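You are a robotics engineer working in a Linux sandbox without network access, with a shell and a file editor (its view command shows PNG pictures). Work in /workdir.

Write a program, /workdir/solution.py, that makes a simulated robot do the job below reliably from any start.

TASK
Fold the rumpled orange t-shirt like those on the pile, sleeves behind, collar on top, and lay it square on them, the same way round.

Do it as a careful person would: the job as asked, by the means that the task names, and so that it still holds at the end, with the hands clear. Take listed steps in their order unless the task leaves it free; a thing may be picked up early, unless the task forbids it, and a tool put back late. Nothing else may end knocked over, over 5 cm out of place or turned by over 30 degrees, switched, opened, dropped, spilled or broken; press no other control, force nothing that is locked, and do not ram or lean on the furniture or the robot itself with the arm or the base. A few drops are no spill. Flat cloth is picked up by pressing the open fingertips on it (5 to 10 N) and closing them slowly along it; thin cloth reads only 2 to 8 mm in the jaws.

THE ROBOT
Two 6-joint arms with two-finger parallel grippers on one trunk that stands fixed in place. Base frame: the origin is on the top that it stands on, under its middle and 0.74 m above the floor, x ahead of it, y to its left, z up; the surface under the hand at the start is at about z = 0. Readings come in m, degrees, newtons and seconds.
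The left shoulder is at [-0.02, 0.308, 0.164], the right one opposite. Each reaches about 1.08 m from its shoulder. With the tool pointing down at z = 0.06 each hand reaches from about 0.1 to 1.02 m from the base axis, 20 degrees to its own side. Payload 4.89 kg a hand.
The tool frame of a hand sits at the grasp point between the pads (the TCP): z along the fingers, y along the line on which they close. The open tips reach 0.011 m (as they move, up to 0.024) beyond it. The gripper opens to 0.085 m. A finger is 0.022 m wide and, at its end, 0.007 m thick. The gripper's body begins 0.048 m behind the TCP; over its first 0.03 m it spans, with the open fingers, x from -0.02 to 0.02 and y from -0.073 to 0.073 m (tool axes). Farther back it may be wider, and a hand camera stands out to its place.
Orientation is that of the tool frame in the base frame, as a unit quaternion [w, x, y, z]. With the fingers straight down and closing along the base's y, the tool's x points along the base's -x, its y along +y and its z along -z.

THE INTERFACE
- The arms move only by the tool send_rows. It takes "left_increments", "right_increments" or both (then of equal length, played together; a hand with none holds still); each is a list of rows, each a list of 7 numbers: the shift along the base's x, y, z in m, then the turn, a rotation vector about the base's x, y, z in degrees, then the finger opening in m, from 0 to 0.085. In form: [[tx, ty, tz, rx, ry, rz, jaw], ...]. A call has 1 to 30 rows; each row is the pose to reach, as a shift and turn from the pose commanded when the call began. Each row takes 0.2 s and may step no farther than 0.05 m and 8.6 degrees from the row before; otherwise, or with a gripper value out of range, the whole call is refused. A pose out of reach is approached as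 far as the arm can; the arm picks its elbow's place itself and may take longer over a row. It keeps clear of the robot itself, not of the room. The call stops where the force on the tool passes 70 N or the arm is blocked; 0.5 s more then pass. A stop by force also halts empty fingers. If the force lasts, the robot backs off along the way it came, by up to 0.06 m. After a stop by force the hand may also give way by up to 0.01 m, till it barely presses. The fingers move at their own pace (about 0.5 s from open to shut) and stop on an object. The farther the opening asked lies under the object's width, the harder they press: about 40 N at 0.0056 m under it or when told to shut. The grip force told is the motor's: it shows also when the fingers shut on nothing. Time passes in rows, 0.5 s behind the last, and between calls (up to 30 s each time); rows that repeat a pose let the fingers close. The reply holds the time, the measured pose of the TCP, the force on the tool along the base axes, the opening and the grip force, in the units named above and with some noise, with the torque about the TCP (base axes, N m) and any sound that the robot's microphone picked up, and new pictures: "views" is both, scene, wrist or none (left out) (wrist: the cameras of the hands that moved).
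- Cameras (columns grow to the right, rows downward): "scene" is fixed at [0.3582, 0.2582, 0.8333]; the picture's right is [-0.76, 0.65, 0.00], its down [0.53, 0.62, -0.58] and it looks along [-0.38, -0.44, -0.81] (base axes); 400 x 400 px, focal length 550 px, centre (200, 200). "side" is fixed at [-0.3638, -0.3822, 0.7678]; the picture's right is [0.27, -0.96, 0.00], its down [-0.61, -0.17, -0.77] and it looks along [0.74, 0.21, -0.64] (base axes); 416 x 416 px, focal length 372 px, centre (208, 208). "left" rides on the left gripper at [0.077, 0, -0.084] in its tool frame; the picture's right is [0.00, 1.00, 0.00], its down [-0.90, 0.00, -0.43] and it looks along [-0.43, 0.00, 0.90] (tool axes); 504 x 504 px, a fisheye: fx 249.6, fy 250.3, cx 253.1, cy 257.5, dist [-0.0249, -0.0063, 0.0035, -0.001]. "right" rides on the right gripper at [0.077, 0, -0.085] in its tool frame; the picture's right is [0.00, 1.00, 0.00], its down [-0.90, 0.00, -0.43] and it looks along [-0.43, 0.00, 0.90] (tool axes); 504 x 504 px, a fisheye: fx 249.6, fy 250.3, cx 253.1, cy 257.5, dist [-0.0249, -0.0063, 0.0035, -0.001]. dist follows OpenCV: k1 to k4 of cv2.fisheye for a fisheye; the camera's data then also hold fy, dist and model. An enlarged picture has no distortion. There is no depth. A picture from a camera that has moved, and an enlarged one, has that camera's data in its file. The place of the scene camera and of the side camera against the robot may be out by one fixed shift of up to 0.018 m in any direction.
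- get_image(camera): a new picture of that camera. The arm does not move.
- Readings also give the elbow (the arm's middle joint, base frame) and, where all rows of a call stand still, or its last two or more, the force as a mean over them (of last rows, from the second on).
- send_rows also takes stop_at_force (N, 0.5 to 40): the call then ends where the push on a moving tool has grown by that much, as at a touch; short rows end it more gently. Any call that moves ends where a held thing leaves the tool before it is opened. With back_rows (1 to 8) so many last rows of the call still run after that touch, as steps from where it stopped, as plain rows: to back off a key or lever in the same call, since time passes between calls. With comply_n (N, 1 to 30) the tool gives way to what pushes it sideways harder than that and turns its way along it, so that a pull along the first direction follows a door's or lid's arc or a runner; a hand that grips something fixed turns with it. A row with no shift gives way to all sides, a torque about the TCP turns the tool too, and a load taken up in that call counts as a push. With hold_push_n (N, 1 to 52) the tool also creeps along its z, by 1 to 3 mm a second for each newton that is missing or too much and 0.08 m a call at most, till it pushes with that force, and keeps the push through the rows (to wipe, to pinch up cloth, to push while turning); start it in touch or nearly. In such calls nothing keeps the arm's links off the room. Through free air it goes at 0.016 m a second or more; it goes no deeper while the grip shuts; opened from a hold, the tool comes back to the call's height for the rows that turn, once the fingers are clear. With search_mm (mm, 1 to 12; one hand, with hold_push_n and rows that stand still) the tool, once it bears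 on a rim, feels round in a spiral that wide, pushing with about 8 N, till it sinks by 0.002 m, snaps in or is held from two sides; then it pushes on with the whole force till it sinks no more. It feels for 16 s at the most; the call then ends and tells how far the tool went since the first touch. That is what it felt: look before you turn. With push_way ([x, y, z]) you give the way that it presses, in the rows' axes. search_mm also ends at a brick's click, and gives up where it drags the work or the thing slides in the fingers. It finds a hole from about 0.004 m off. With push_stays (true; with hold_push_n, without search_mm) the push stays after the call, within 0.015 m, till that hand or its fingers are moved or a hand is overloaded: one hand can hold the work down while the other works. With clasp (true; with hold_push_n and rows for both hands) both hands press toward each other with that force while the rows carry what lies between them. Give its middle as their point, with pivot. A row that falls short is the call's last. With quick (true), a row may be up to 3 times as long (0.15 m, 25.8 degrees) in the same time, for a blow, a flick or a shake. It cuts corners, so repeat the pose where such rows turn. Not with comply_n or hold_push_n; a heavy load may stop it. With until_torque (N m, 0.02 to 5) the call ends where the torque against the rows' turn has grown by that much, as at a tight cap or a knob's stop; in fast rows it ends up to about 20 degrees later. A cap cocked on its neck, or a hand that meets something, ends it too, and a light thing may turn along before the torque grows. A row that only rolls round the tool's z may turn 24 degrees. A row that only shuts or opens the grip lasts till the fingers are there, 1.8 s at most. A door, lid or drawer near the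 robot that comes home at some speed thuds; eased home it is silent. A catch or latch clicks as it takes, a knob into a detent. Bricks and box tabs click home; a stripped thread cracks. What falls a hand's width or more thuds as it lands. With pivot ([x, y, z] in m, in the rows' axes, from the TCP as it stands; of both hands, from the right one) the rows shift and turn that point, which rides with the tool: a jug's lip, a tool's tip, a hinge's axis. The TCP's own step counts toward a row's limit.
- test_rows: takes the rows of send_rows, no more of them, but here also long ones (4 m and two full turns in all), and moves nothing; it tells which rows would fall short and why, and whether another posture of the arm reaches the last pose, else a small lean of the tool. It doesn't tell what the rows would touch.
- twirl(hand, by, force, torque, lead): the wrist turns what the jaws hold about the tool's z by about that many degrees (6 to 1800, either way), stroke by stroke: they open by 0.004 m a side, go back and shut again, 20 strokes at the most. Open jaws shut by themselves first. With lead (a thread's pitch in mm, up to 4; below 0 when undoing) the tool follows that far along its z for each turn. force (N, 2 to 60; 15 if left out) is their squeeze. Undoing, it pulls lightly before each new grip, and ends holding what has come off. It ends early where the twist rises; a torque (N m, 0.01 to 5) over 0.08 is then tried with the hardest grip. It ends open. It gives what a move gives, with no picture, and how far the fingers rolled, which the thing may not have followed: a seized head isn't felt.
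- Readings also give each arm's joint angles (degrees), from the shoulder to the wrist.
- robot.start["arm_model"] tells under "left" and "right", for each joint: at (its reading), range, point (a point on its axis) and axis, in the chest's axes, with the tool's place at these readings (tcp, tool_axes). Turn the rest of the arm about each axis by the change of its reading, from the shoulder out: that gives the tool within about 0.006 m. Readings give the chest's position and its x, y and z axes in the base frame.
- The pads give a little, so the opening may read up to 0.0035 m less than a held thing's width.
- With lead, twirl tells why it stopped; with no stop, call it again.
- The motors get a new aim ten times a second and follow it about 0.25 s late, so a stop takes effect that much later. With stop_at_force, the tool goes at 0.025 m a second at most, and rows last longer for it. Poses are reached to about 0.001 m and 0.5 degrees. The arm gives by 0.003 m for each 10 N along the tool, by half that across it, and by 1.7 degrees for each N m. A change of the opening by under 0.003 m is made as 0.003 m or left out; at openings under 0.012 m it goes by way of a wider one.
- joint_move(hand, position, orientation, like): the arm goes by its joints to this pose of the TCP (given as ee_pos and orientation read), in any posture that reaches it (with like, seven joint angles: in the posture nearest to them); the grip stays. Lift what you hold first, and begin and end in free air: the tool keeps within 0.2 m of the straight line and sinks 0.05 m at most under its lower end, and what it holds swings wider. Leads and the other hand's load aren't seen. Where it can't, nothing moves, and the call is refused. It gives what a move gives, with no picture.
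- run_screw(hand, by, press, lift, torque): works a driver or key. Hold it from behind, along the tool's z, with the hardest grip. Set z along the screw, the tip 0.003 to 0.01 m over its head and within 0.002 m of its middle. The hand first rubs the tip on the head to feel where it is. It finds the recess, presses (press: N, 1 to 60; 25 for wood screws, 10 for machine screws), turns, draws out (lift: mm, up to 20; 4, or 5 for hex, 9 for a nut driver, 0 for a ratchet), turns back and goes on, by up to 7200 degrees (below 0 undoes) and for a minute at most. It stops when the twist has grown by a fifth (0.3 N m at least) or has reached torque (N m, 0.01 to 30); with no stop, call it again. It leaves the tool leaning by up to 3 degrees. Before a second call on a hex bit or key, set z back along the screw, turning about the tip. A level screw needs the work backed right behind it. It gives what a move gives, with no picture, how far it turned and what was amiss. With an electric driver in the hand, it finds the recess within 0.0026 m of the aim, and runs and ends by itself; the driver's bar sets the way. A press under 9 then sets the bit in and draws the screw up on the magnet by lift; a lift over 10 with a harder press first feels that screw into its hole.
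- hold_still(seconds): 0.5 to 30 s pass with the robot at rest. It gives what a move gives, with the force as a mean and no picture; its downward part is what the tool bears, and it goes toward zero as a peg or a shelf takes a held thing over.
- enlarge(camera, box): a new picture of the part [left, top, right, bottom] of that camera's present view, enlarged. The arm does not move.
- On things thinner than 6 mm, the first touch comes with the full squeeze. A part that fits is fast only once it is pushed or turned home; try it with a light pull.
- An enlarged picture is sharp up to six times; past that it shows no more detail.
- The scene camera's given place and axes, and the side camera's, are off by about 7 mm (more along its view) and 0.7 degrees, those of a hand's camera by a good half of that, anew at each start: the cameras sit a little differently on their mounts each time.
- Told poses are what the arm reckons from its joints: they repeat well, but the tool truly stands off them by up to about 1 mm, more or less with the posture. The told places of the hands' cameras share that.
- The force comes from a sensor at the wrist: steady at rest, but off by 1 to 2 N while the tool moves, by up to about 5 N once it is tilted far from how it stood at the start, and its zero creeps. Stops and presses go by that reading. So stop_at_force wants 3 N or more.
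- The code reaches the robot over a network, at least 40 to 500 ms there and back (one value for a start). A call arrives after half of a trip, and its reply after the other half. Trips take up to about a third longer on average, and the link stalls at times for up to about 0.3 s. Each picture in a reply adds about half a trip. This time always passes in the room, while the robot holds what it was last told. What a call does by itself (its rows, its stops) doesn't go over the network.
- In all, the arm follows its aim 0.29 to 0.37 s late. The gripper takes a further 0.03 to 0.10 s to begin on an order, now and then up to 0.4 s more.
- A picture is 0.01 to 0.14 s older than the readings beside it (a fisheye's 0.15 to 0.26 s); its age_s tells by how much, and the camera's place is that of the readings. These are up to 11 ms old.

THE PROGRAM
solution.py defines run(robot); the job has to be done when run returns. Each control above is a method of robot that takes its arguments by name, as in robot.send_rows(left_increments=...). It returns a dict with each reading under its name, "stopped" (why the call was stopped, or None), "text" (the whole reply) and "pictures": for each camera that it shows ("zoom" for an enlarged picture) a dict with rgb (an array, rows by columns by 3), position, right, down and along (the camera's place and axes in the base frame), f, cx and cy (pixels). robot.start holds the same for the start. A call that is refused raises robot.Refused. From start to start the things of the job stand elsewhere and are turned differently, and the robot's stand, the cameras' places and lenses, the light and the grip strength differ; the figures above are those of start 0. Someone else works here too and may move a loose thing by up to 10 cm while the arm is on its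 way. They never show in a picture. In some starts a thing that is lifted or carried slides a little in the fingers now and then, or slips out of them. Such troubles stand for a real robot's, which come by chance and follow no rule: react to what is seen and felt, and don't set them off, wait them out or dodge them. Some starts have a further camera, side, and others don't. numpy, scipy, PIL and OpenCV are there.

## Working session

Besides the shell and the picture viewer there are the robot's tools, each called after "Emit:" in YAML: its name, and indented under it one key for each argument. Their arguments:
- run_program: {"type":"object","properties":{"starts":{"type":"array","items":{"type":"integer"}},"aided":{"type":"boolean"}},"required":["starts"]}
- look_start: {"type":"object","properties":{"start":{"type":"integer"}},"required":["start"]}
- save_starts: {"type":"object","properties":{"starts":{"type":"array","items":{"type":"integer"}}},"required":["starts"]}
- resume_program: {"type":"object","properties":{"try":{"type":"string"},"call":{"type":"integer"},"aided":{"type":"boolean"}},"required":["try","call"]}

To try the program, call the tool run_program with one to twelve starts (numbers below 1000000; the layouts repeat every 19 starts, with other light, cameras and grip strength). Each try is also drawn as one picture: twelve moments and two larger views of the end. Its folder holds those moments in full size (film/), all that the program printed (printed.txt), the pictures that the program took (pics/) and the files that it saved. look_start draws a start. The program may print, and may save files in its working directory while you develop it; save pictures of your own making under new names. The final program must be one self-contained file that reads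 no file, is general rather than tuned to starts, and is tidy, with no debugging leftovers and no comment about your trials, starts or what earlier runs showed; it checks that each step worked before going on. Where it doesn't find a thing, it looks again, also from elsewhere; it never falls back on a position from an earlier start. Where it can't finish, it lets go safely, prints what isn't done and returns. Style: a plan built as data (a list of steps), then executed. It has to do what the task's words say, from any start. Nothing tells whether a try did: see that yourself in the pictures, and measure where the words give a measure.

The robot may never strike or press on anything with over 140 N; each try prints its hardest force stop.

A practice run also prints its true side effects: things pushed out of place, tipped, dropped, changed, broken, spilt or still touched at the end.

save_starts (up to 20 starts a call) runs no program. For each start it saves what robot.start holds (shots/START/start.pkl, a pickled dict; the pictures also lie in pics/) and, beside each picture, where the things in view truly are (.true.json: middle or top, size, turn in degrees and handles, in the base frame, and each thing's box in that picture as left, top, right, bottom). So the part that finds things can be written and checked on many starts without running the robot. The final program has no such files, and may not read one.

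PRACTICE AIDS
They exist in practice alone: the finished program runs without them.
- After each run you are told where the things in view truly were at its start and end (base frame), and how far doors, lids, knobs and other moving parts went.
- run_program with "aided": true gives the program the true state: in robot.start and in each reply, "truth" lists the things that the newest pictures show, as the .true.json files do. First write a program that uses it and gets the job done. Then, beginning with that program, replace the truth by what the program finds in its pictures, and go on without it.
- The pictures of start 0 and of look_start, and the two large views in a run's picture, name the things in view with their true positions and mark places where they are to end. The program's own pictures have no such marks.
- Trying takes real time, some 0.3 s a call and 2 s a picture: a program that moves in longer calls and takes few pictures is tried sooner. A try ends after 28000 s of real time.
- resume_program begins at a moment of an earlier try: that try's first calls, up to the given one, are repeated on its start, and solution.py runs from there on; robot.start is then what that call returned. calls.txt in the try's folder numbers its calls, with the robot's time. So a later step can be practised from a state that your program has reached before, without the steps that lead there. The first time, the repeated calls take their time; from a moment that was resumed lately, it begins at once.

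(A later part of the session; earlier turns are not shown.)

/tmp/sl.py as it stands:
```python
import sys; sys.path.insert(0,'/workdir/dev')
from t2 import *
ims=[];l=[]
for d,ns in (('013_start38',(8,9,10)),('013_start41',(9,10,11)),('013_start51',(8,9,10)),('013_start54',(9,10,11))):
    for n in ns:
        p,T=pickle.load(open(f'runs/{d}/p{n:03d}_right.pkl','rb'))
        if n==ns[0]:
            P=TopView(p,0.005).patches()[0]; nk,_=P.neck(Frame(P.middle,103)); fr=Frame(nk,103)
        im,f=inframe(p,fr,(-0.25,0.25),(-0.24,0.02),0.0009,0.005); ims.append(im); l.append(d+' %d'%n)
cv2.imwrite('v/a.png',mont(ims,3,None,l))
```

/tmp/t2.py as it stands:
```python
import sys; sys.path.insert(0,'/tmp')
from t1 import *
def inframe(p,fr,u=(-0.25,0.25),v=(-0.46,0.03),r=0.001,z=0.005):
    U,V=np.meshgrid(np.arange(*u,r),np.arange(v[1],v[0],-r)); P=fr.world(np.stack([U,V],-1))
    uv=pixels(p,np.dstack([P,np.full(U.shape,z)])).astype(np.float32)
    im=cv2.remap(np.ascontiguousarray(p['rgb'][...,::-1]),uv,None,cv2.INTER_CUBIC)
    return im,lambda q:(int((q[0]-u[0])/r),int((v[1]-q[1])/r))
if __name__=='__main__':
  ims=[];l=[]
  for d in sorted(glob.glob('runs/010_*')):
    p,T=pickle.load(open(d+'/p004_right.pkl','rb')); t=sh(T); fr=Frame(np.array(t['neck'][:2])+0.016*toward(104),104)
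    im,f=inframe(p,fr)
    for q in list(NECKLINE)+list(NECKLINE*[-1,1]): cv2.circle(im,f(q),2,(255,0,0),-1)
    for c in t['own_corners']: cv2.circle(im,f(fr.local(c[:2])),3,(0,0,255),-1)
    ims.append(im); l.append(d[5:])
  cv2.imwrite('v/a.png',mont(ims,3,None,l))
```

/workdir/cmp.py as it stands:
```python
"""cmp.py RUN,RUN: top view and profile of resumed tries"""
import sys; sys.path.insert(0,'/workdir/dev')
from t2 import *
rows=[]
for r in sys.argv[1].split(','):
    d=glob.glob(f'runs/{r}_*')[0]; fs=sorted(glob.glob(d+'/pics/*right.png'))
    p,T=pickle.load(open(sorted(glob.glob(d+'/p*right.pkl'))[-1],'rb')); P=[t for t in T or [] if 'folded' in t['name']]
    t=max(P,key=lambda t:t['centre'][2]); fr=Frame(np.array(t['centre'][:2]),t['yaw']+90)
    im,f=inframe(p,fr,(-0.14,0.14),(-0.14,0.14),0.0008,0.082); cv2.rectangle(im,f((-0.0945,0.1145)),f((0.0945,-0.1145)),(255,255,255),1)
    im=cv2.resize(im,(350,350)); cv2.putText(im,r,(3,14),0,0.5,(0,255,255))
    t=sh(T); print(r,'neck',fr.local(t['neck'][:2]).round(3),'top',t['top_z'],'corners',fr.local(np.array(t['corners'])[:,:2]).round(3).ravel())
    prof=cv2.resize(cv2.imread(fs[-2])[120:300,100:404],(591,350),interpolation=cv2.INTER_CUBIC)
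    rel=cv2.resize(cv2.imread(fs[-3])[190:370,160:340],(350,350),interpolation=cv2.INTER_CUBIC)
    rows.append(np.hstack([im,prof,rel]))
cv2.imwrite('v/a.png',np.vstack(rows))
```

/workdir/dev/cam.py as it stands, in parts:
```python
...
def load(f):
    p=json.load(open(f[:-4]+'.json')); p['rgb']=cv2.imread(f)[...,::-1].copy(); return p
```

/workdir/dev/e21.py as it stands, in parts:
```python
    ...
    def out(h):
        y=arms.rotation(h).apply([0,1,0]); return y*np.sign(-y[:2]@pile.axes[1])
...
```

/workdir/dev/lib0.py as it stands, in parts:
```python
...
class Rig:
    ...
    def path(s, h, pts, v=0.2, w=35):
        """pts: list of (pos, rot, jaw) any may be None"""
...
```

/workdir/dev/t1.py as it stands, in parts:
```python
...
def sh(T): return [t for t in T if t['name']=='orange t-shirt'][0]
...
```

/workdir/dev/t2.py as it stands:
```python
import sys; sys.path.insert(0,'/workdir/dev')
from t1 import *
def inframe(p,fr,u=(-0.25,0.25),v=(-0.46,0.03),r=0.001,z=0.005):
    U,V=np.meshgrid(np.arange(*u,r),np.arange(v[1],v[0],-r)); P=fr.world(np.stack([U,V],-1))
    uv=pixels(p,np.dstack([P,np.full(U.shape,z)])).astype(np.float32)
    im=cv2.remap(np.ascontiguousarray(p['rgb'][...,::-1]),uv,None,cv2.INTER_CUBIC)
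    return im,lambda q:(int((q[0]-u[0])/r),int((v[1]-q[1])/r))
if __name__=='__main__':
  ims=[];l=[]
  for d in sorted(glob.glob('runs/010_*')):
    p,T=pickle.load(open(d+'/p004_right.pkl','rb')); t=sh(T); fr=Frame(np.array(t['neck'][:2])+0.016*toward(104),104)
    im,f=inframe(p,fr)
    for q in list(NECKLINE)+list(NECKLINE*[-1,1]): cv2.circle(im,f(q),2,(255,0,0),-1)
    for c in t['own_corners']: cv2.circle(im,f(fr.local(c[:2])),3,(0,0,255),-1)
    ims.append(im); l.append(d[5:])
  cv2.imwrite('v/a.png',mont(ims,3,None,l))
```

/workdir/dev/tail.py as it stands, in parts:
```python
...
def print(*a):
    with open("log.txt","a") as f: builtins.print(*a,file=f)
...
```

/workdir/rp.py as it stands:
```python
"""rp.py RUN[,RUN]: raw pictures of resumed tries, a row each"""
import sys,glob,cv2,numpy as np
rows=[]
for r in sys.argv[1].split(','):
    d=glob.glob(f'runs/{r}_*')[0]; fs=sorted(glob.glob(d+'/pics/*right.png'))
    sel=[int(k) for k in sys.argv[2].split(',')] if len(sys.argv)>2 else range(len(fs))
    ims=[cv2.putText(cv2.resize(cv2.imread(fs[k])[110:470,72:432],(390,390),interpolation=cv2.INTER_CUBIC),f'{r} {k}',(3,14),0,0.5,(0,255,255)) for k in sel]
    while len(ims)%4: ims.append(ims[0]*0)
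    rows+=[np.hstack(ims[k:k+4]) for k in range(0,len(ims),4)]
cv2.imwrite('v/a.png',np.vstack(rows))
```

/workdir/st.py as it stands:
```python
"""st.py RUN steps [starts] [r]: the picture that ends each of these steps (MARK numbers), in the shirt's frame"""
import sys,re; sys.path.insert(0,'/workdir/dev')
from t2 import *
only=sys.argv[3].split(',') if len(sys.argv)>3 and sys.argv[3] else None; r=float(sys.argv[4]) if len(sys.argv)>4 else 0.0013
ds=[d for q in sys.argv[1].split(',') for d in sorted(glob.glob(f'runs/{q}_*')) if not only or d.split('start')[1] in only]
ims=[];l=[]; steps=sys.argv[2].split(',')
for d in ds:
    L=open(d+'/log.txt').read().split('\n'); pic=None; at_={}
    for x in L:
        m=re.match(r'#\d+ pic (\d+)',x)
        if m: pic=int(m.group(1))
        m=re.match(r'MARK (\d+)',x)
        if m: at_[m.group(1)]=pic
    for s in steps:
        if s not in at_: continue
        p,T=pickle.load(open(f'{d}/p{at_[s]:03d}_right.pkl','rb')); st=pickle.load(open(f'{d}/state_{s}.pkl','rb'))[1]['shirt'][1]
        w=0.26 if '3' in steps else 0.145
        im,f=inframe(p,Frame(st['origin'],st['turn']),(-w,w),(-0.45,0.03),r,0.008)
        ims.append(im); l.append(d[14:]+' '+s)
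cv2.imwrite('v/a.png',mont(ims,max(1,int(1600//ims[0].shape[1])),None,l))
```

Emit:
resume_program:
  try: "030_start144"
  call: 80
  aided: true

```text
start 144: the program ran to its end; ended at 246 s after 12 calls; force stops 0; side effects: shirt pile was pushed out of place; picture: runs/033_start144/film.png
truly, at the start (base frame, m): orange t-shirt middle [0.182, -0.215, 0.026], its own corners (two of the hem, then the upper outer ends) [[0.188, -0.197, 0.001], [0.131, -0.233, 0.001], [0.096, -0.256, 0.005], [0.253, -0.147, 0.001]], the middle of its top edge [0.067, -0.219, 0.001], 24% lying open; yellow plug middle [0.164, 0.022, 0.008], turned -90.0 degrees; folded orange t-shirt middle [0.076, -0.643, 0.052], turned -70.0 degrees
truly, at the end (base frame, m): orange t-shirt middle [0.347, -0.48, 0.077], its own corners (two of the hem, then the upper outer ends) [[0.405, -0.369, 0.068], [0.461, -0.554, 0.055], [0.423, -0.552, 0.081], [0.324, -0.444, 0.071]], the middle of its top edge [0.445, -0.434, 0.064], 30% lying open; folded orange t-shirt middle [0.356, -0.472, 0.052], turned -69.0 degrees; folded orange t-shirt middle [0.367, -0.472, 0.031], turned -68.0 degrees; folded orange t-shirt middle [0.363, -0.468, 0.01], turned -69.0 degrees
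```

```bash
cd /workdir; cut -c1-170 runs/033_start144/log.txt | tail -14; python3 cmp.py 032,033
```

```text
    ~~~~~~~~~~~~~^^^^^^^^^^^^^^^^^^^^^^^^^^^^
  File "solution.py", line 343, in travel
    self.move_in_turn({hand: self.free_way(hand, goal) for hand, goal in goals.items()})
    ~~~~~~~~~~~~~~~~~^^^^^^^^^^^^^^^^^^^^^^^^^^^^^^^^^^^^^^^^^^^^^^^^^^^^^^^^^^^^^^^^^^^
  File "solution.py", line 336, in move_in_turn
    self.move(ways)
    ~~~~~~~~~^^^^^^
  File "solution.py", line 287, in move
    return self.play(rows, **options)
           ~~~~~~~~~^^^^^^^^^^^^^^^^^
  File "solution.py", line 307, in play
    raise Setback("an arm did not get through: " + str(self.reading["stopped"] or "too little room"))
<run_path>.Setback: an arm did not get through: too little room
Traceback (most recent call last):
  File "/workdir/cmp.py", line 8, in <module>
    t=max(P,key=lambda t:t['centre'][2]); fr=Frame(np.array(t['centre'][:2]),t['yaw']+90)
ValueError: max() iterable argument is empty
```

View /workdir/v/a.png

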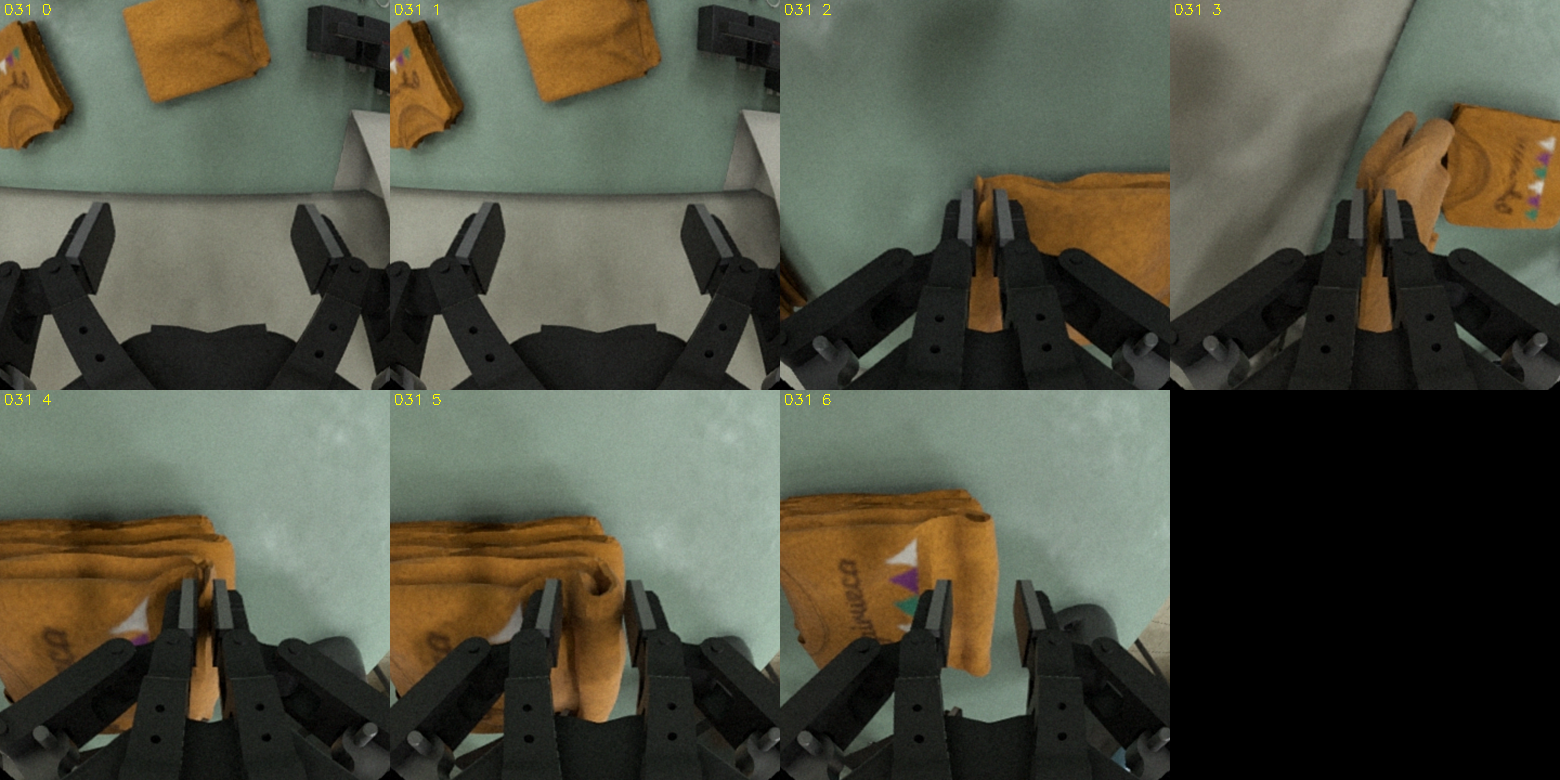

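```bash
cd /workdir; for r in 032 033; do cut -c1-200 runs/${r}_start144/log.txt | head -22 | tail -17; done; python3 rp.py 032,033 2,3; cp v/a.png v/b.png;  python3 - <<'EOF'
import cv2,numpy as np
ims=[cv2.resize(cv2.imread(f'/workdir/runs/{r}_start144/film.png')[600:1000,760:1160][130:360,10:290],None,fx=1.8,fy=1.8,interpolation=cv2.INTER_CUBIC) for r in('031','032','033')]
cv2.imwrite('/workdir/v/a.png',np.hstack(ims))
EOF
```

```text
#4 t=227.0 real=19 cpu=0.0 n=4 L [0.395, -0.198, 0.027] F[-1.3, 0.5, 9.4] w0.0508 g1.7 R [0.256, -0.237, 0.029] F[-0.4, 0.5, 6.1] w0.0504 g0.4 
#5 t=229.7 real=31 cpu=0.0 n=1 L [0.395, -0.199, 0.03] F[-0.5, 1.7, 13.9] w0.0076 g16.6 R [0.257, -0.236, 0.031] F[-0.4, 1.8, 12.4] w0.0072 g29.3 
#6 t=237.1 real=76 cpu=0.3 n=30 L [0.415, -0.369, 0.244] F[0.5, -0.6, 0.3] w0.0072 g14.3 R [0.464, -0.505, 0.245] F[0.1, 0.4, 0.3] w0.0064 g27.1 
#7 t=240.7 real=39 cpu=0.0 n=12 L [0.263, -0.435, 0.104] F[1.3, 0.5, 1.6] w0.0068 g14.6 R [0.303, -0.568, 0.109] F[0.9, 1.1, 0.1] w0.0064 g27.1 
[(array([ 0.251, -0.438,  0.085]), array([-32.,  -8.])), (array([ 0.3  , -0.568,  0.087]), array([-8., -0.]))]
#9 t=242.7 real=16 cpu=0.0 n=2 L [0.256, -0.438, 0.11] F[0.5, 0.7, 0.1] w0.024 g0.1 R [0.295, -0.571, 0.111] F[0.3, 0.5, -0.5] w0.0236 g0.1 
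#11 t=245.2 real=17 cpu=0.0 n=4 L [0.251, -0.439, 0.178] F[0.2, 1.3, 0.7] w0.024 g0.2 R [0.291, -0.574, 0.181] F[0.5, 0.6, 0.0] w0.0236 g0.0 
   clearance -0.012 ['travel', 'move_in_turn'] left node 2/8 other [ 0.26 -0.31  0.19] -53 [-40.   0.]
#12 t=247.1 real=2 cpu=0.0 n=15 L [0.266, -0.366, 0.198] F[0.5, 0.9, 0.3] w0.0848 g0.1 
   ! left hand out of reach, approached as far as the arm can: row 3 (row 3: the arm would meet the other arm; short by 0.007 m and 1.0 degrees)
Traceback (most recent call last):
  File "solution.py", line 1311, in run
    try: trial(Spy(robot))
         ~~~~~^^^^^^^^^^^^
  File "solution.py", line 1255, in trial
    j.arms.travel({"left": j.parked("left")}); profile(j)
    ~~~~~~~~~~~~~^^^^^^^^^^^^^^^^^^^^^^^^^^^^
#4 t=227.0 real=17 cpu=0.0 n=4 L [0.396, -0.205, 0.028] F[-0.6, 1.5, 9.1] w0.0412 g1.7 R [0.258, -0.242, 0.03] F[-0.4, 0.0, 6.9] w0.0408 g0.1 
#5 t=228.7 real=18 cpu=0.0 n=1 L [0.397, -0.206, 0.03] F[-0.1, 1.9, 10.0] w0.0044 g35.8 R [0.258, -0.241, 0.032] F[-0.7, 1.6, 11.6] w0.0048 g35.5 
#6 t=236.0 real=170 cpu=0.3 n=30 L [0.411, -0.371, 0.242] F[-0.1, -0.4, 0.3] w0.0036 g35.4 R [0.459, -0.507, 0.243] F[0.7, 0.7, -0.4] w0.0032 g35.8 
#7 t=239.4 real=72 cpu=0.0 n=12 L [0.257, -0.437, 0.105] F[1.0, 0.2, 0.9] w0.0032 g35.3 R [0.297, -0.571, 0.109] F[0.4, 0.5, 0.1] w0.0032 g36.2 
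[(array([ 0.245, -0.44 ,  0.086]), array([-32.,  -8.])), (array([ 0.294, -0.571,  0.086]), array([-8., -0.]))]
#9 t=241.4 real=19 cpu=0.0 n=2 L [0.251, -0.439, 0.111] F[1.0, 0.2, -0.2] w0.0236 g0.1 R [0.29, -0.573, 0.112] F[0.4, 0.3, -0.1] w0.0236 g0.0 
#11 t=244.3 real=15 cpu=0.0 n=4 L [0.246, -0.439, 0.179] F[0.7, 1.2, 0.3] w0.0236 g0.1 R [0.285, -0.576, 0.181] F[0.9, 1.0, -0.4] w0.0236 g0.0 
   clearance -0.016 ['travel', 'move_in_turn'] left node 2/8 other [ 0.26 -0.31  0.19] -57 [-48.   0.]
#12 t=245.8 real=1 cpu=0.0 n=16 L [0.254, -0.401, 0.189] F[1.0, 0.8, 0.4] w0.076 g0.0 
   ! left hand out of reach, approached as far as the arm can: row 2 (row 2: the arm would meet the other arm; short by 0.006 m and 2.0 degrees)
Traceback (most recent call last):
  File "solution.py", line 1311, in run
    try: trial(Spy(robot))
         ~~~~~^^^^^^^^^^^^
  File "solution.py", line 1255, in trial
    j.arms.travel({"left": j.parked("left")}); profile(j)
    ~~~~~~~~~~~~~^^^^^^^^^^^^^^^^^^^^^^^^^^^^
```

View /workdir/v/a.png

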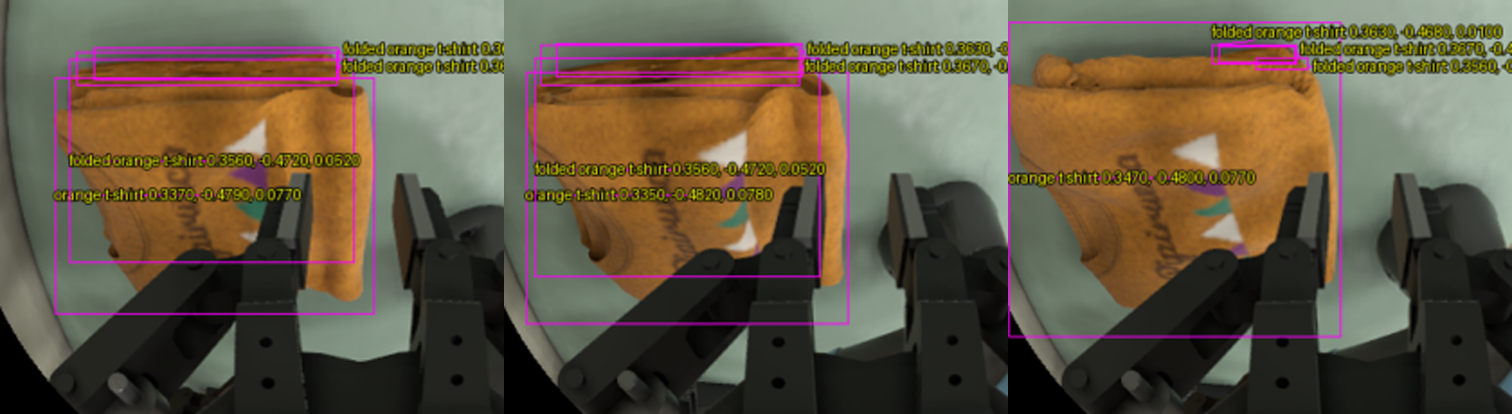

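View /workdir/v/b.png

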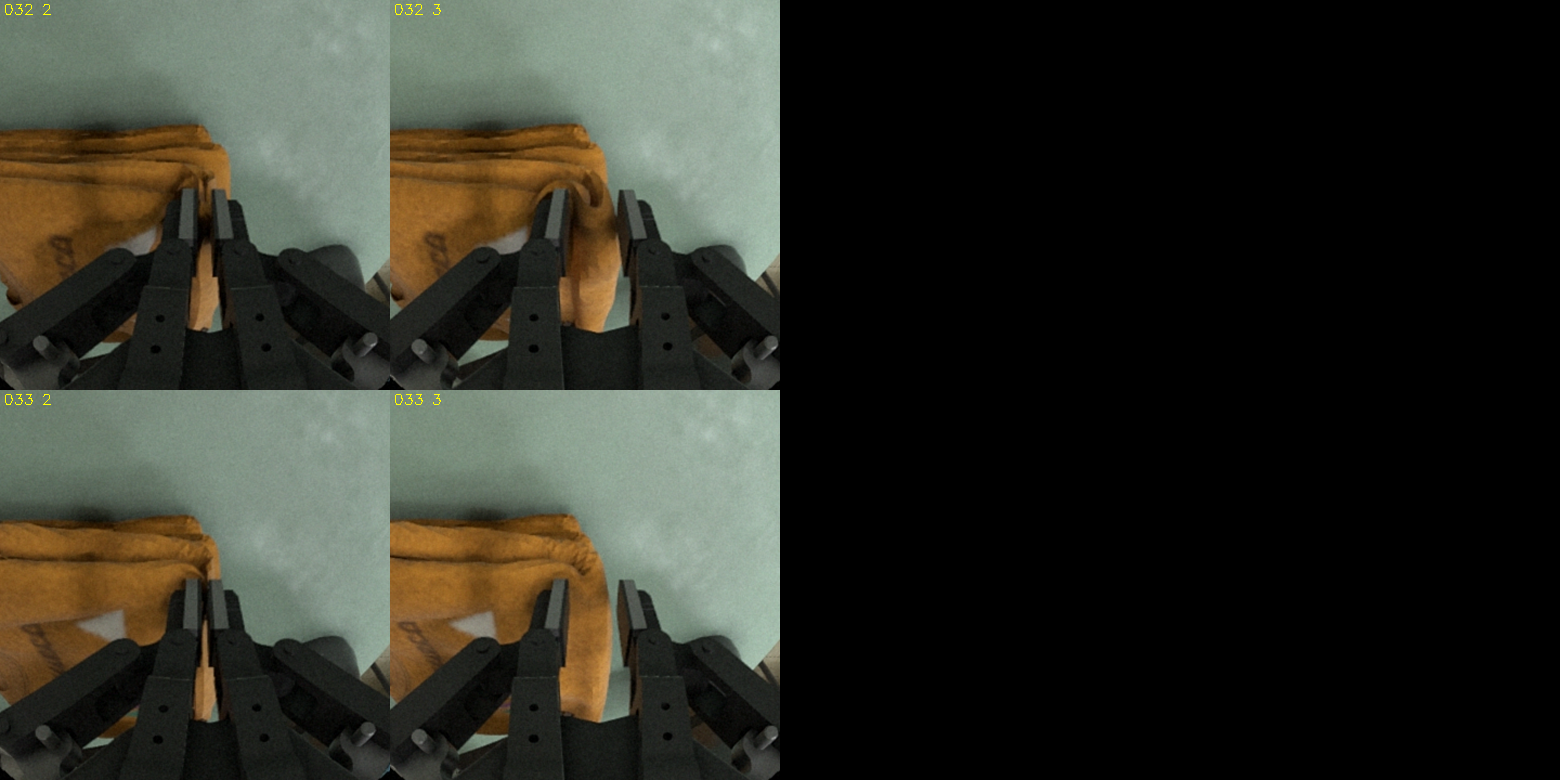

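```bash
cd /workdir; cat > tz.py <<'EOF'
import sys,re; sys.path.insert(0,'/workdir/dev')
from t2 import *
for d in [d for r in sys.argv[1].split(',') for d in sorted(glob.glob(f'runs/{r}_*'))]:
    pic=None; out=[]
    for x in open(d+'/log.txt'):
        m=re.match(r'#\d+ pic (\d+)',x)
        if m: pic=int(m.group(1))
        m=re.match(r'MARK ([34568]) ',x)
        if m:
            p,T=pickle.load(open(f'{d}/p{pic:03d}_right.pkl','rb'))
            if T: t=sh(T); out.append(f"{m.group(1)}: top {t['top_z']:.3f} mid {t['centre'][2]:.3f} open {t['lies_open']:.2f}")
    print(d[5:],*out,sep=' | ')
EOF
python3 tz.py 030; python3 st.py 030 3,4,5,6 132,143,144 0.0017
```

```text
030_start126 | 3: top 0.038 mid 0.006 open 0.89 | 4: top 0.040 mid 0.008 open 0.68 | 5: top 0.044 mid 0.010 open 0.46 | 6: top 0.051 mid 0.016 open 0.25 | 8: top 0.103 mid 0.077 open 0.28
030_start127 | 3: top 0.033 mid 0.005 open 0.91 | 4: top 0.036 mid 0.007 open 0.71 | 5: top 0.044 mid 0.008 open 0.50 | 6: top 0.040 mid 0.014 open 0.27 | 8: top 0.097 mid 0.076 open 0.29
030_start128 | 3: top 0.033 mid 0.005 open 0.92 | 4: top 0.044 mid 0.007 open 0.69 | 5: top 0.040 mid 0.010 open 0.46 | 6: top 0.050 mid 0.015 open 0.24 | 8: top 0.098 mid 0.077 open 0.25
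030_start129 | 3: top 0.034 mid 0.005 open 0.92 | 4: top 0.037 mid 0.006 open 0.72 | 5: top 0.040 mid 0.008 open 0.51 | 6: top 0.036 mid 0.014 open 0.26 | 8: top 0.097 mid 0.076 open 0.29
030_start130 | 3: top 0.036 mid 0.005 open 0.91 | 4: top 0.036 mid 0.007 open 0.72 | 5: top 0.041 mid 0.008 open 0.54 | 6: top 0.036 mid 0.013 open 0.28
030_start131 | 3: top 0.030 mid 0.005 open 0.90 | 4: top 0.033 mid 0.006 open 0.70 | 5: top 0.034 mid 0.008 open 0.46 | 6: top 0.039 mid 0.014 open 0.25 | 8: top 0.101 mid 0.077 open 0.26
030_start132 | 3: top 0.032 mid 0.005 open 0.90 | 4: top 0.041 mid 0.007 open 0.69 | 5: top 0.037 mid 0.009 open 0.46 | 6: top 0.040 mid 0.015 open 0.24 | 8: top 0.102 mid 0.078 open 0.27
030_start134 | 3: top 0.040 mid 0.005 open 0.90 | 4: top 0.038 mid 0.007 open 0.73 | 5: top 0.037 mid 0.008 open 0.49
030_start140 | 3: top 0.028 mid 0.005 open 0.93 | 4: top 0.038 mid 0.007 open 0.71 | 5: top 0.034 mid 0.009 open 0.46 | 6: top 0.048 mid 0.015 open 0.24 | 8: top 0.100 mid 0.076 open 0.25
030_start142 | 3: top 0.032 mid 0.005 open 0.90
030_start143 | 3: top 0.036 mid 0.005 open 0.91 | 4: top 0.041 mid 0.008 open 0.70 | 5: top 0.039 mid 0.009 open 0.48 | 6: top 0.042 mid 0.014 open 0.26 | 8: top 0.096 mid 0.076 open 0.30
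030_start144 | 3: top 0.030 mid 0.005 open 0.91 | 4: top 0.031 mid 0.006 open 0.70 | 5: top 0.039 mid 0.008 open 0.47 | 6: top 0.043 mid 0.014 open 0.24 | 8: top 0.103 mid 0.078 open 0.25
```

View /workdir/v/a.png

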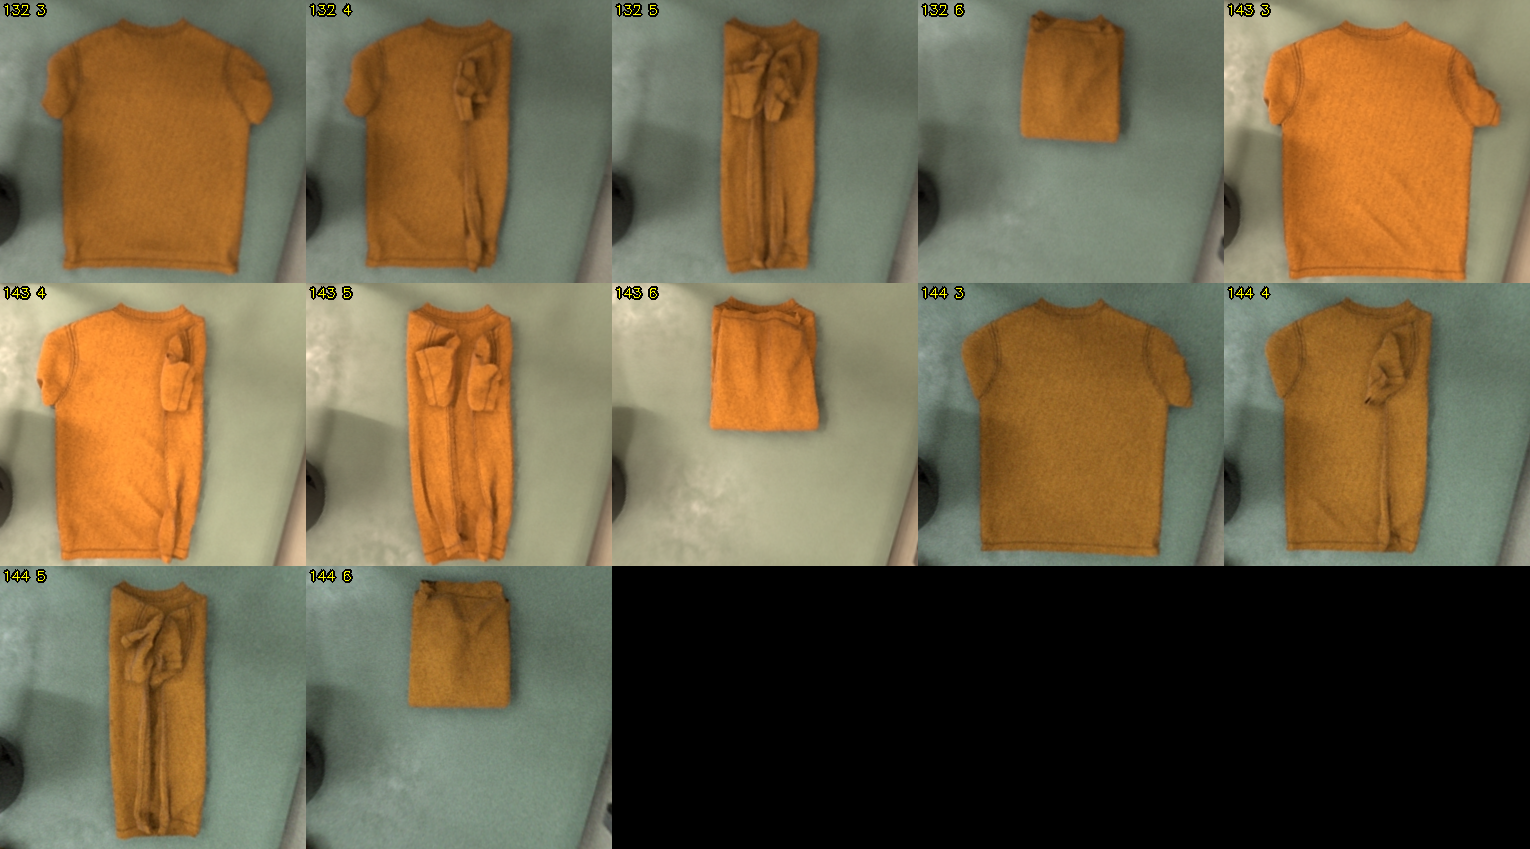

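```bash
cd /workdir; grep VARIANT runs/030_*/log.txt | cut -c10-; cat sl.py; cat st.py
```

```text
start126/log.txt:VARIANT {'rise': 0.14, 'power': 2, 'low': -0.105, 'dv': 0, 'off': 1}
start127/log.txt:VARIANT {'rise': 0.15, 'power': 1, 'low': -0.2, 'dv': -0.012, 'off': 1}
start128/log.txt:VARIANT {'rise': 0.14, 'power': 2, 'low': -0.105, 'dv': 0, 'off': 0}
start129/log.txt:VARIANT {'rise': 0.15, 'power': 1, 'low': -0.2, 'dv': -0.012, 'off': 1}
start130/log.txt:VARIANT {'rise': 0.14, 'power': 2, 'low': -0.105, 'dv': 0, 'off': 0}
start131/log.txt:VARIANT {'rise': 0.15, 'power': 1, 'low': -0.105, 'dv': 0, 'off': 1}
start132/log.txt:VARIANT {'rise': 0.14, 'power': 2, 'low': -0.105, 'dv': 0, 'off': 1}
start134/log.txt:VARIANT {'rise': 0.15, 'power': 1, 'low': -0.2, 'dv': -0.012, 'off': 1}
start140/log.txt:VARIANT {'rise': 0.15, 'power': 1, 'low': -0.105, 'dv': 0, 'off': 1}
start142/log.txt:VARIANT {'rise': 0.15, 'power': 1, 'low': -0.2, 'dv': -0.012, 'off': 1}
start143/log.txt:VARIANT {'rise': 0.14, 'power': 2, 'low': -0.105, 'dv': 0, 'off': 0}
start144/log.txt:VARIANT {'rise': 0.15, 'power': 1, 'low': -0.105, 'dv': 0, 'off': 0}
"""sl.py RUN starts: the sleeves after the steps 3, 4, 5"""
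import sys,re; sys.path.insert(0,'/workdir/dev')
from t2 import *
ds=[d for q in sys.argv[1].split(',') for d in sorted(glob.glob(f'runs/{q}_*')) if d.split('start')[1] in sys.argv[2].split(',')]
rows=[]
for d in ds:
    L=open(d+'/log.txt').read().split('\n'); pic=None; at_={}
    for x in L:
        m=re.match(r'#\d+ pic (\d+)',x)
        if m: pic=int(m.group(1))
        m=re.match(r'MARK (\d+)',x)
        if m: at_[m.group(1)]=pic
    ims=[]
    for s,u in (('3',(-0.26,0.26)),('4',(-0.26,0.11)),('5',(-0.12,0.12))):
        p,T=pickle.load(open(f'{d}/p{at_[s]:03d}_right.pkl','rb')); st=pickle.load(open(f'{d}/state_{s}.pkl','rb'))[1]['shirt'][1]
        im,f=inframe(p,Frame(st['origin'],st['turn']),u,(-0.22,0.02),0.0007,0.008); ims.append(im)
    rows.append(np.hstack(ims))
cv2.imwrite('v/a.png',np.vstack(rows))
"""st.py RUN steps [starts] [r]: the picture that ends each of these steps (MARK numbers), in the shirt's frame"""
import sys,re; sys.path.insert(0,'/workdir/dev')
from t2 import *
only=sys.argv[3].split(',') if len(sys.argv)>3 and sys.argv[3] else None; r=float(sys.argv[4]) if len(sys.argv)>4 else 0.0013
ds=[d for q in sys.argv[1].split(',') for d in sorted(glob.glob(f'runs/{q}_*')) if not only or d.split('start')[1] in only]
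ims=[];l=[]; steps=sys.argv[2].split(',')
for d in ds:
    L=open(d+'/log.txt').read().split('\n'); pic=None; at_={}
    for x in L:
        m=re.match(r'#\d+ pic (\d+)',x)
        if m: pic=int(m.group(1))
        m=re.match(r'MARK (\d+)',x)
        if m: at_[m.group(1)]=pic
    for s in steps:
        if s not in at_: continue
        p,T=pickle.load(open(f'{d}/p{at_[s]:03d}_right.pkl','rb')); st=pickle.load(open(f'{d}/state_{s}.pkl','rb'))[1]['shirt'][1]
        w=0.26 if '3' in steps else 0.145
        im,f=inframe(p,Frame(st['origin'],st['turn']),(-w,w),(-0.45,0.03),r,0.008)
        ims.append(im); l.append(d[14:]+' '+s)
cv2.imwrite('v/a.png',mont(ims,max(1,int(1600//ims[0].shape[1])),None,l))
```

```bash
cd /workdir; python3 st.py 029,030 5 "" 0.0015
```

```text
(no output)
```

View /workdir/v/a.png

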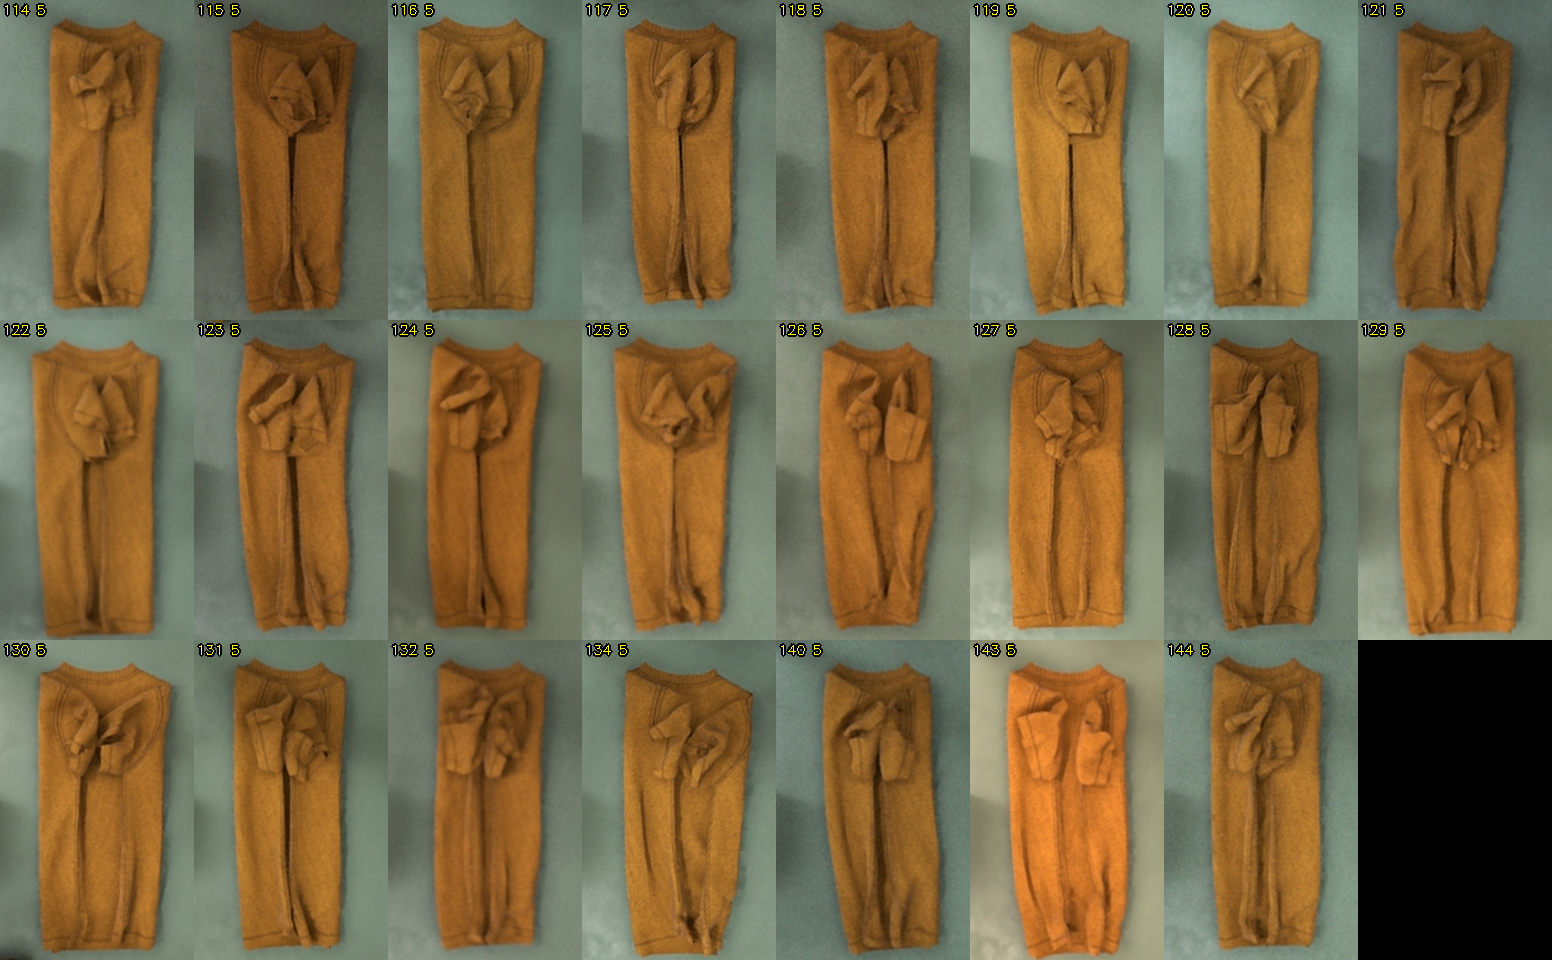

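```bash
cd /workdir; for d in runs/029_* runs/030_*; do echo -n "${d:14} "; python3 -c "
import pickle;s=pickle.load(open('$d/state_0.pkl','rb'))[1];print('wall %.2f'%s['room'][1]['wall'],s['pile'][1]['size'].round(3),end=' ')"; grep "reaches \[\[.*\], \[" $d/log.txt | head -1 | cut -c11- | tr -d '\n'; grep "   packet" $d/log.txt | head -1 | cut -c10-; done
```

```text
114 wall 0.60 [0.174 0.207]  [[71, 73, 75, 77, 77, 75, 75, 76, 76], [70, 74, 76, 78, 79, 80, 81, 85, 88]] line 0.084 length 0.434 [ 0.005 -0.101] -0.2 [0.165 0.215] 0.96
115 wall 0.60 [0.176 0.208]  [[68, 71, 73, 75, 78, 82, 84, 86, 88], [76, 77, 79, 81, 83, 84, 85, 89, 94]] line 0.085 length 0.436 [ 0.004 -0.108] 0.7 [0.183 0.211] 0.95
116 wall 0.65 [0.18  0.213]  [[83, 86, 88, 89, 89, 91, 92, 92, 93], [79, 81, 81, 81, 82, 84, 86, 90, 95]] line 0.087 length 0.438 [-0.002 -0.118] 0.1 [0.187 0.216] 0.96
117 wall 0.60 [0.172 0.204]  [[59, 67, 71, 73, 75, 77, 78, 79, 80], [76, 74, 78, 78, 78, 80, 78, 81, 83]] line 0.083 length 0.423 [-0.004 -0.082] -4.1 [0.166 0.225] 0.95
118 wall 0.60 [0.176 0.209]  [[52, 58, 62, 65, 68, 69, 70, 73, 75], [87, 89, 90, 90, 90, 89, 90, 91, 92]] line 0.085 length 0.435 [ 0.004 -0.109] 0.9 [0.17  0.215] 0.96
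119 wall 0.60 [0.175 0.208]  [[55, 61, 65, 70, 73, 76, 79, 82, 83], [87, 87, 86, 86, 84, 83, 84, 87, 91]] line 0.085 length 0.430 [ 0.003 -0.105] 3.7 [0.177 0.216] 0.95
120 wall 0.64 [0.171 0.204]  [[68, 73, 74, 75, 76, 77, 77, 78, 77], [74, 78, 80, 81, 81, 81, 82, 85, 91]] line 0.083 length 0.429 [ 0.007 -0.091] 3.0 [0.169 0.218] 0.96
121 wall 0.59 [0.173 0.206]  [[83, 87, 80, 81, 82, 80, 80, 80, 80], [56, 64, 69, 74, 79, 82, 82, 86, 90]] line 0.084 length 0.430 [ 0.007 -0.091] -8.8 [0.182 0.225] 0.95
122 wall 0.65 [0.18  0.212]  [[80, 84, 87, 89, 91, 92, 92, 94, 96], [85, 85, 85, 86, 85, 85, 86, 89, 92]] line 0.087 length 0.443 [ 0.001 -0.119] 3.7 [0.193 0.214] 0.96
123 wall 0.60 [0.177 0.21 ]  [[58, 66, 71, 75, 78, 80, 81, 82, 79], [82, 86, 87, 84, 82, 81, 82, 86, 92]] line 0.086 length 0.433 [ 0.    -0.106] -2.9 [0.172 0.214] 0.96
124 wall 0.60 [0.175 0.208]  [[76, 80, 83, 84, 85, 84, 83, 82, 80], [66, 68, 69, 70, 71, 73, 76, 80, 86]] line 0.085 length 0.434 [ 0.002 -0.098] 3.6 [0.171 0.218] 0.96
125 wall 0.60 [0.178 0.211]  [[67, 73, 77, 80, 82, 85, 86, 88, 91], [70, 69, 73, 75, 76, 78, 80, 83, 85]] line 0.086 length 0.430 [-0.001 -0.101] -2.7 [0.18  0.227] 0.95
126 wall 0.60 [0.174 0.206]  [[67, 73, 76, 80, 83, 84, 83, 83, 82], [68, 74, 78, 87, 89, 88, 86, 86, 87]] line 0.087 length 0.430 [ 0.004 -0.102] 1.3 [0.172 0.214] 0.95
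127 wall 0.65 [0.173 0.205]  [[82, 85, 87, 89, 88, 87, 86, 86, 84], [85, 85, 87, 87, 87, 86, 84, 85, 85]] line 0.087 length 0.436 [ 0.006 -0.11 ] 3.3 [0.192 0.218] 0.96
128 wall 0.59 [0.176 0.208]  [[57, 62, 66, 68, 70, 71, 71, 73, 73], [85, 89, 92, 95, 94, 92, 90, 90, 92]] line 0.088 length 0.432 [ 0.    -0.107] 0.7 [0.174 0.208] 0.95
129 wall 0.65 [0.175 0.207]  [[75, 80, 84, 86, 86, 86, 85, 85, 83], [91, 94, 95, 95, 94, 92, 90, 89, 88]] line 0.087 length 0.439 [ 0.004 -0.114] -0.6 [0.192 0.218] 0.96
130 wall 0.65 [0.173 0.205]  [[87, 89, 90, 90, 90, 90, 91, 91, 91], [87, 91, 94, 96, 97, 97, 98, 100, 106]] line 0.086 length 0.434 [ 0.003 -0.108] 1.3 [0.201 0.212] 0.96
131 wall 0.65 [0.173 0.207]  [[71, 74, 77, 79, 81, 82, 82, 82, 82], [78, 79, 80, 80, 80, 80, 80, 82, 86]] line 0.087 length 0.431 [ 0.002 -0.115] 1.8 [0.178 0.212] 0.96
132 wall 0.60 [0.173 0.206]  [[71, 75, 77, 77, 76, 74, 73, 71, 71], [75, 75, 80, 85, 85, 85, 85, 86, 90]] line 0.086 length 0.430 [ 0.003 -0.106] -4.2 [0.171 0.211] 0.96
134 wall 0.60 [0.176 0.208]  [[73, 78, 81, 82, 83, 84, 84, 84, 83], [69, 79, 87, 91, 95, 98, 101, 106, 108]] line 0.088 length 0.435140 wall 0.60 [0.175 0.208]  [[46, 53, 59, 66, 71, 73, 75, 76, 75], [99, 99, 99, 98, 94, 91, 89, 88, 88]] line 0.088 length 0.433 [ 0.003 -0.115] 2.0 [0.172 0.213] 0.96
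142 wall 0.60 [0.172 0.204] 143 wall 0.60 [0.18  0.211]  [[65, 75, 79, 82, 84, 85, 87, 88, 88], [85, 94, 95, 96, 95, 93, 91, 91, 94]] line 0.090 length 0.440 [ 0.    -0.109] 0.4 [0.184 0.223] 0.96
144 wall 0.60 [0.174 0.207]  [[66, 70, 73, 74, 75, 75, 75, 75, 75], [83, 88, 90, 89, 89, 89, 87, 88, 91]] line 0.087 length 0.434 [ 0.001 -0.108] -0.9 [0.173 0.216] 0.96
```

```bash
cd /workdir; grep -H "^ARGS\|^STROKES" runs/02[678]_start97/solution.py | cut -c1-200; python3 fin.py 025,026,027,028 1 97 | cut -c1-120; cp v/a.png v/b.png; ls runs/026_start97/pics | tail
```

```text
runs/026_start97/solution.py:ARGS=dict()
runs/027_start97/solution.py:ARGS=dict(mode=1,last=0.023)
runs/028_start97/solution.py:ARGS=dict(zend=0.028)
runs/028_start97/solution.py:STROKES=[(0,-0.045,-0.125,0.02)]
runs/025_start97 3 neck [-0.011  0.099] 0.064 corners [-0.037  0.055  0.051  0.053  0.016  0.048  0.032  0.013] {'centre
runs/026_start97 3 neck [-0.006  0.109] 0.064 corners [-0.03   0.062  0.064  0.081  0.019  0.055  0.022  0.01 ] {'centre
runs/028_start97 3 neck [0.007 0.072] 0.065 corners [-0.036  0.063  0.06   0.076  0.012  0.035  0.018 -0.014] {'centre':
103_right.json
103_right.png
111_left.json
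111_left.png
112_right.json
112_right.png
118_right.json
118_right.png
120_right.json
120_right.png
```

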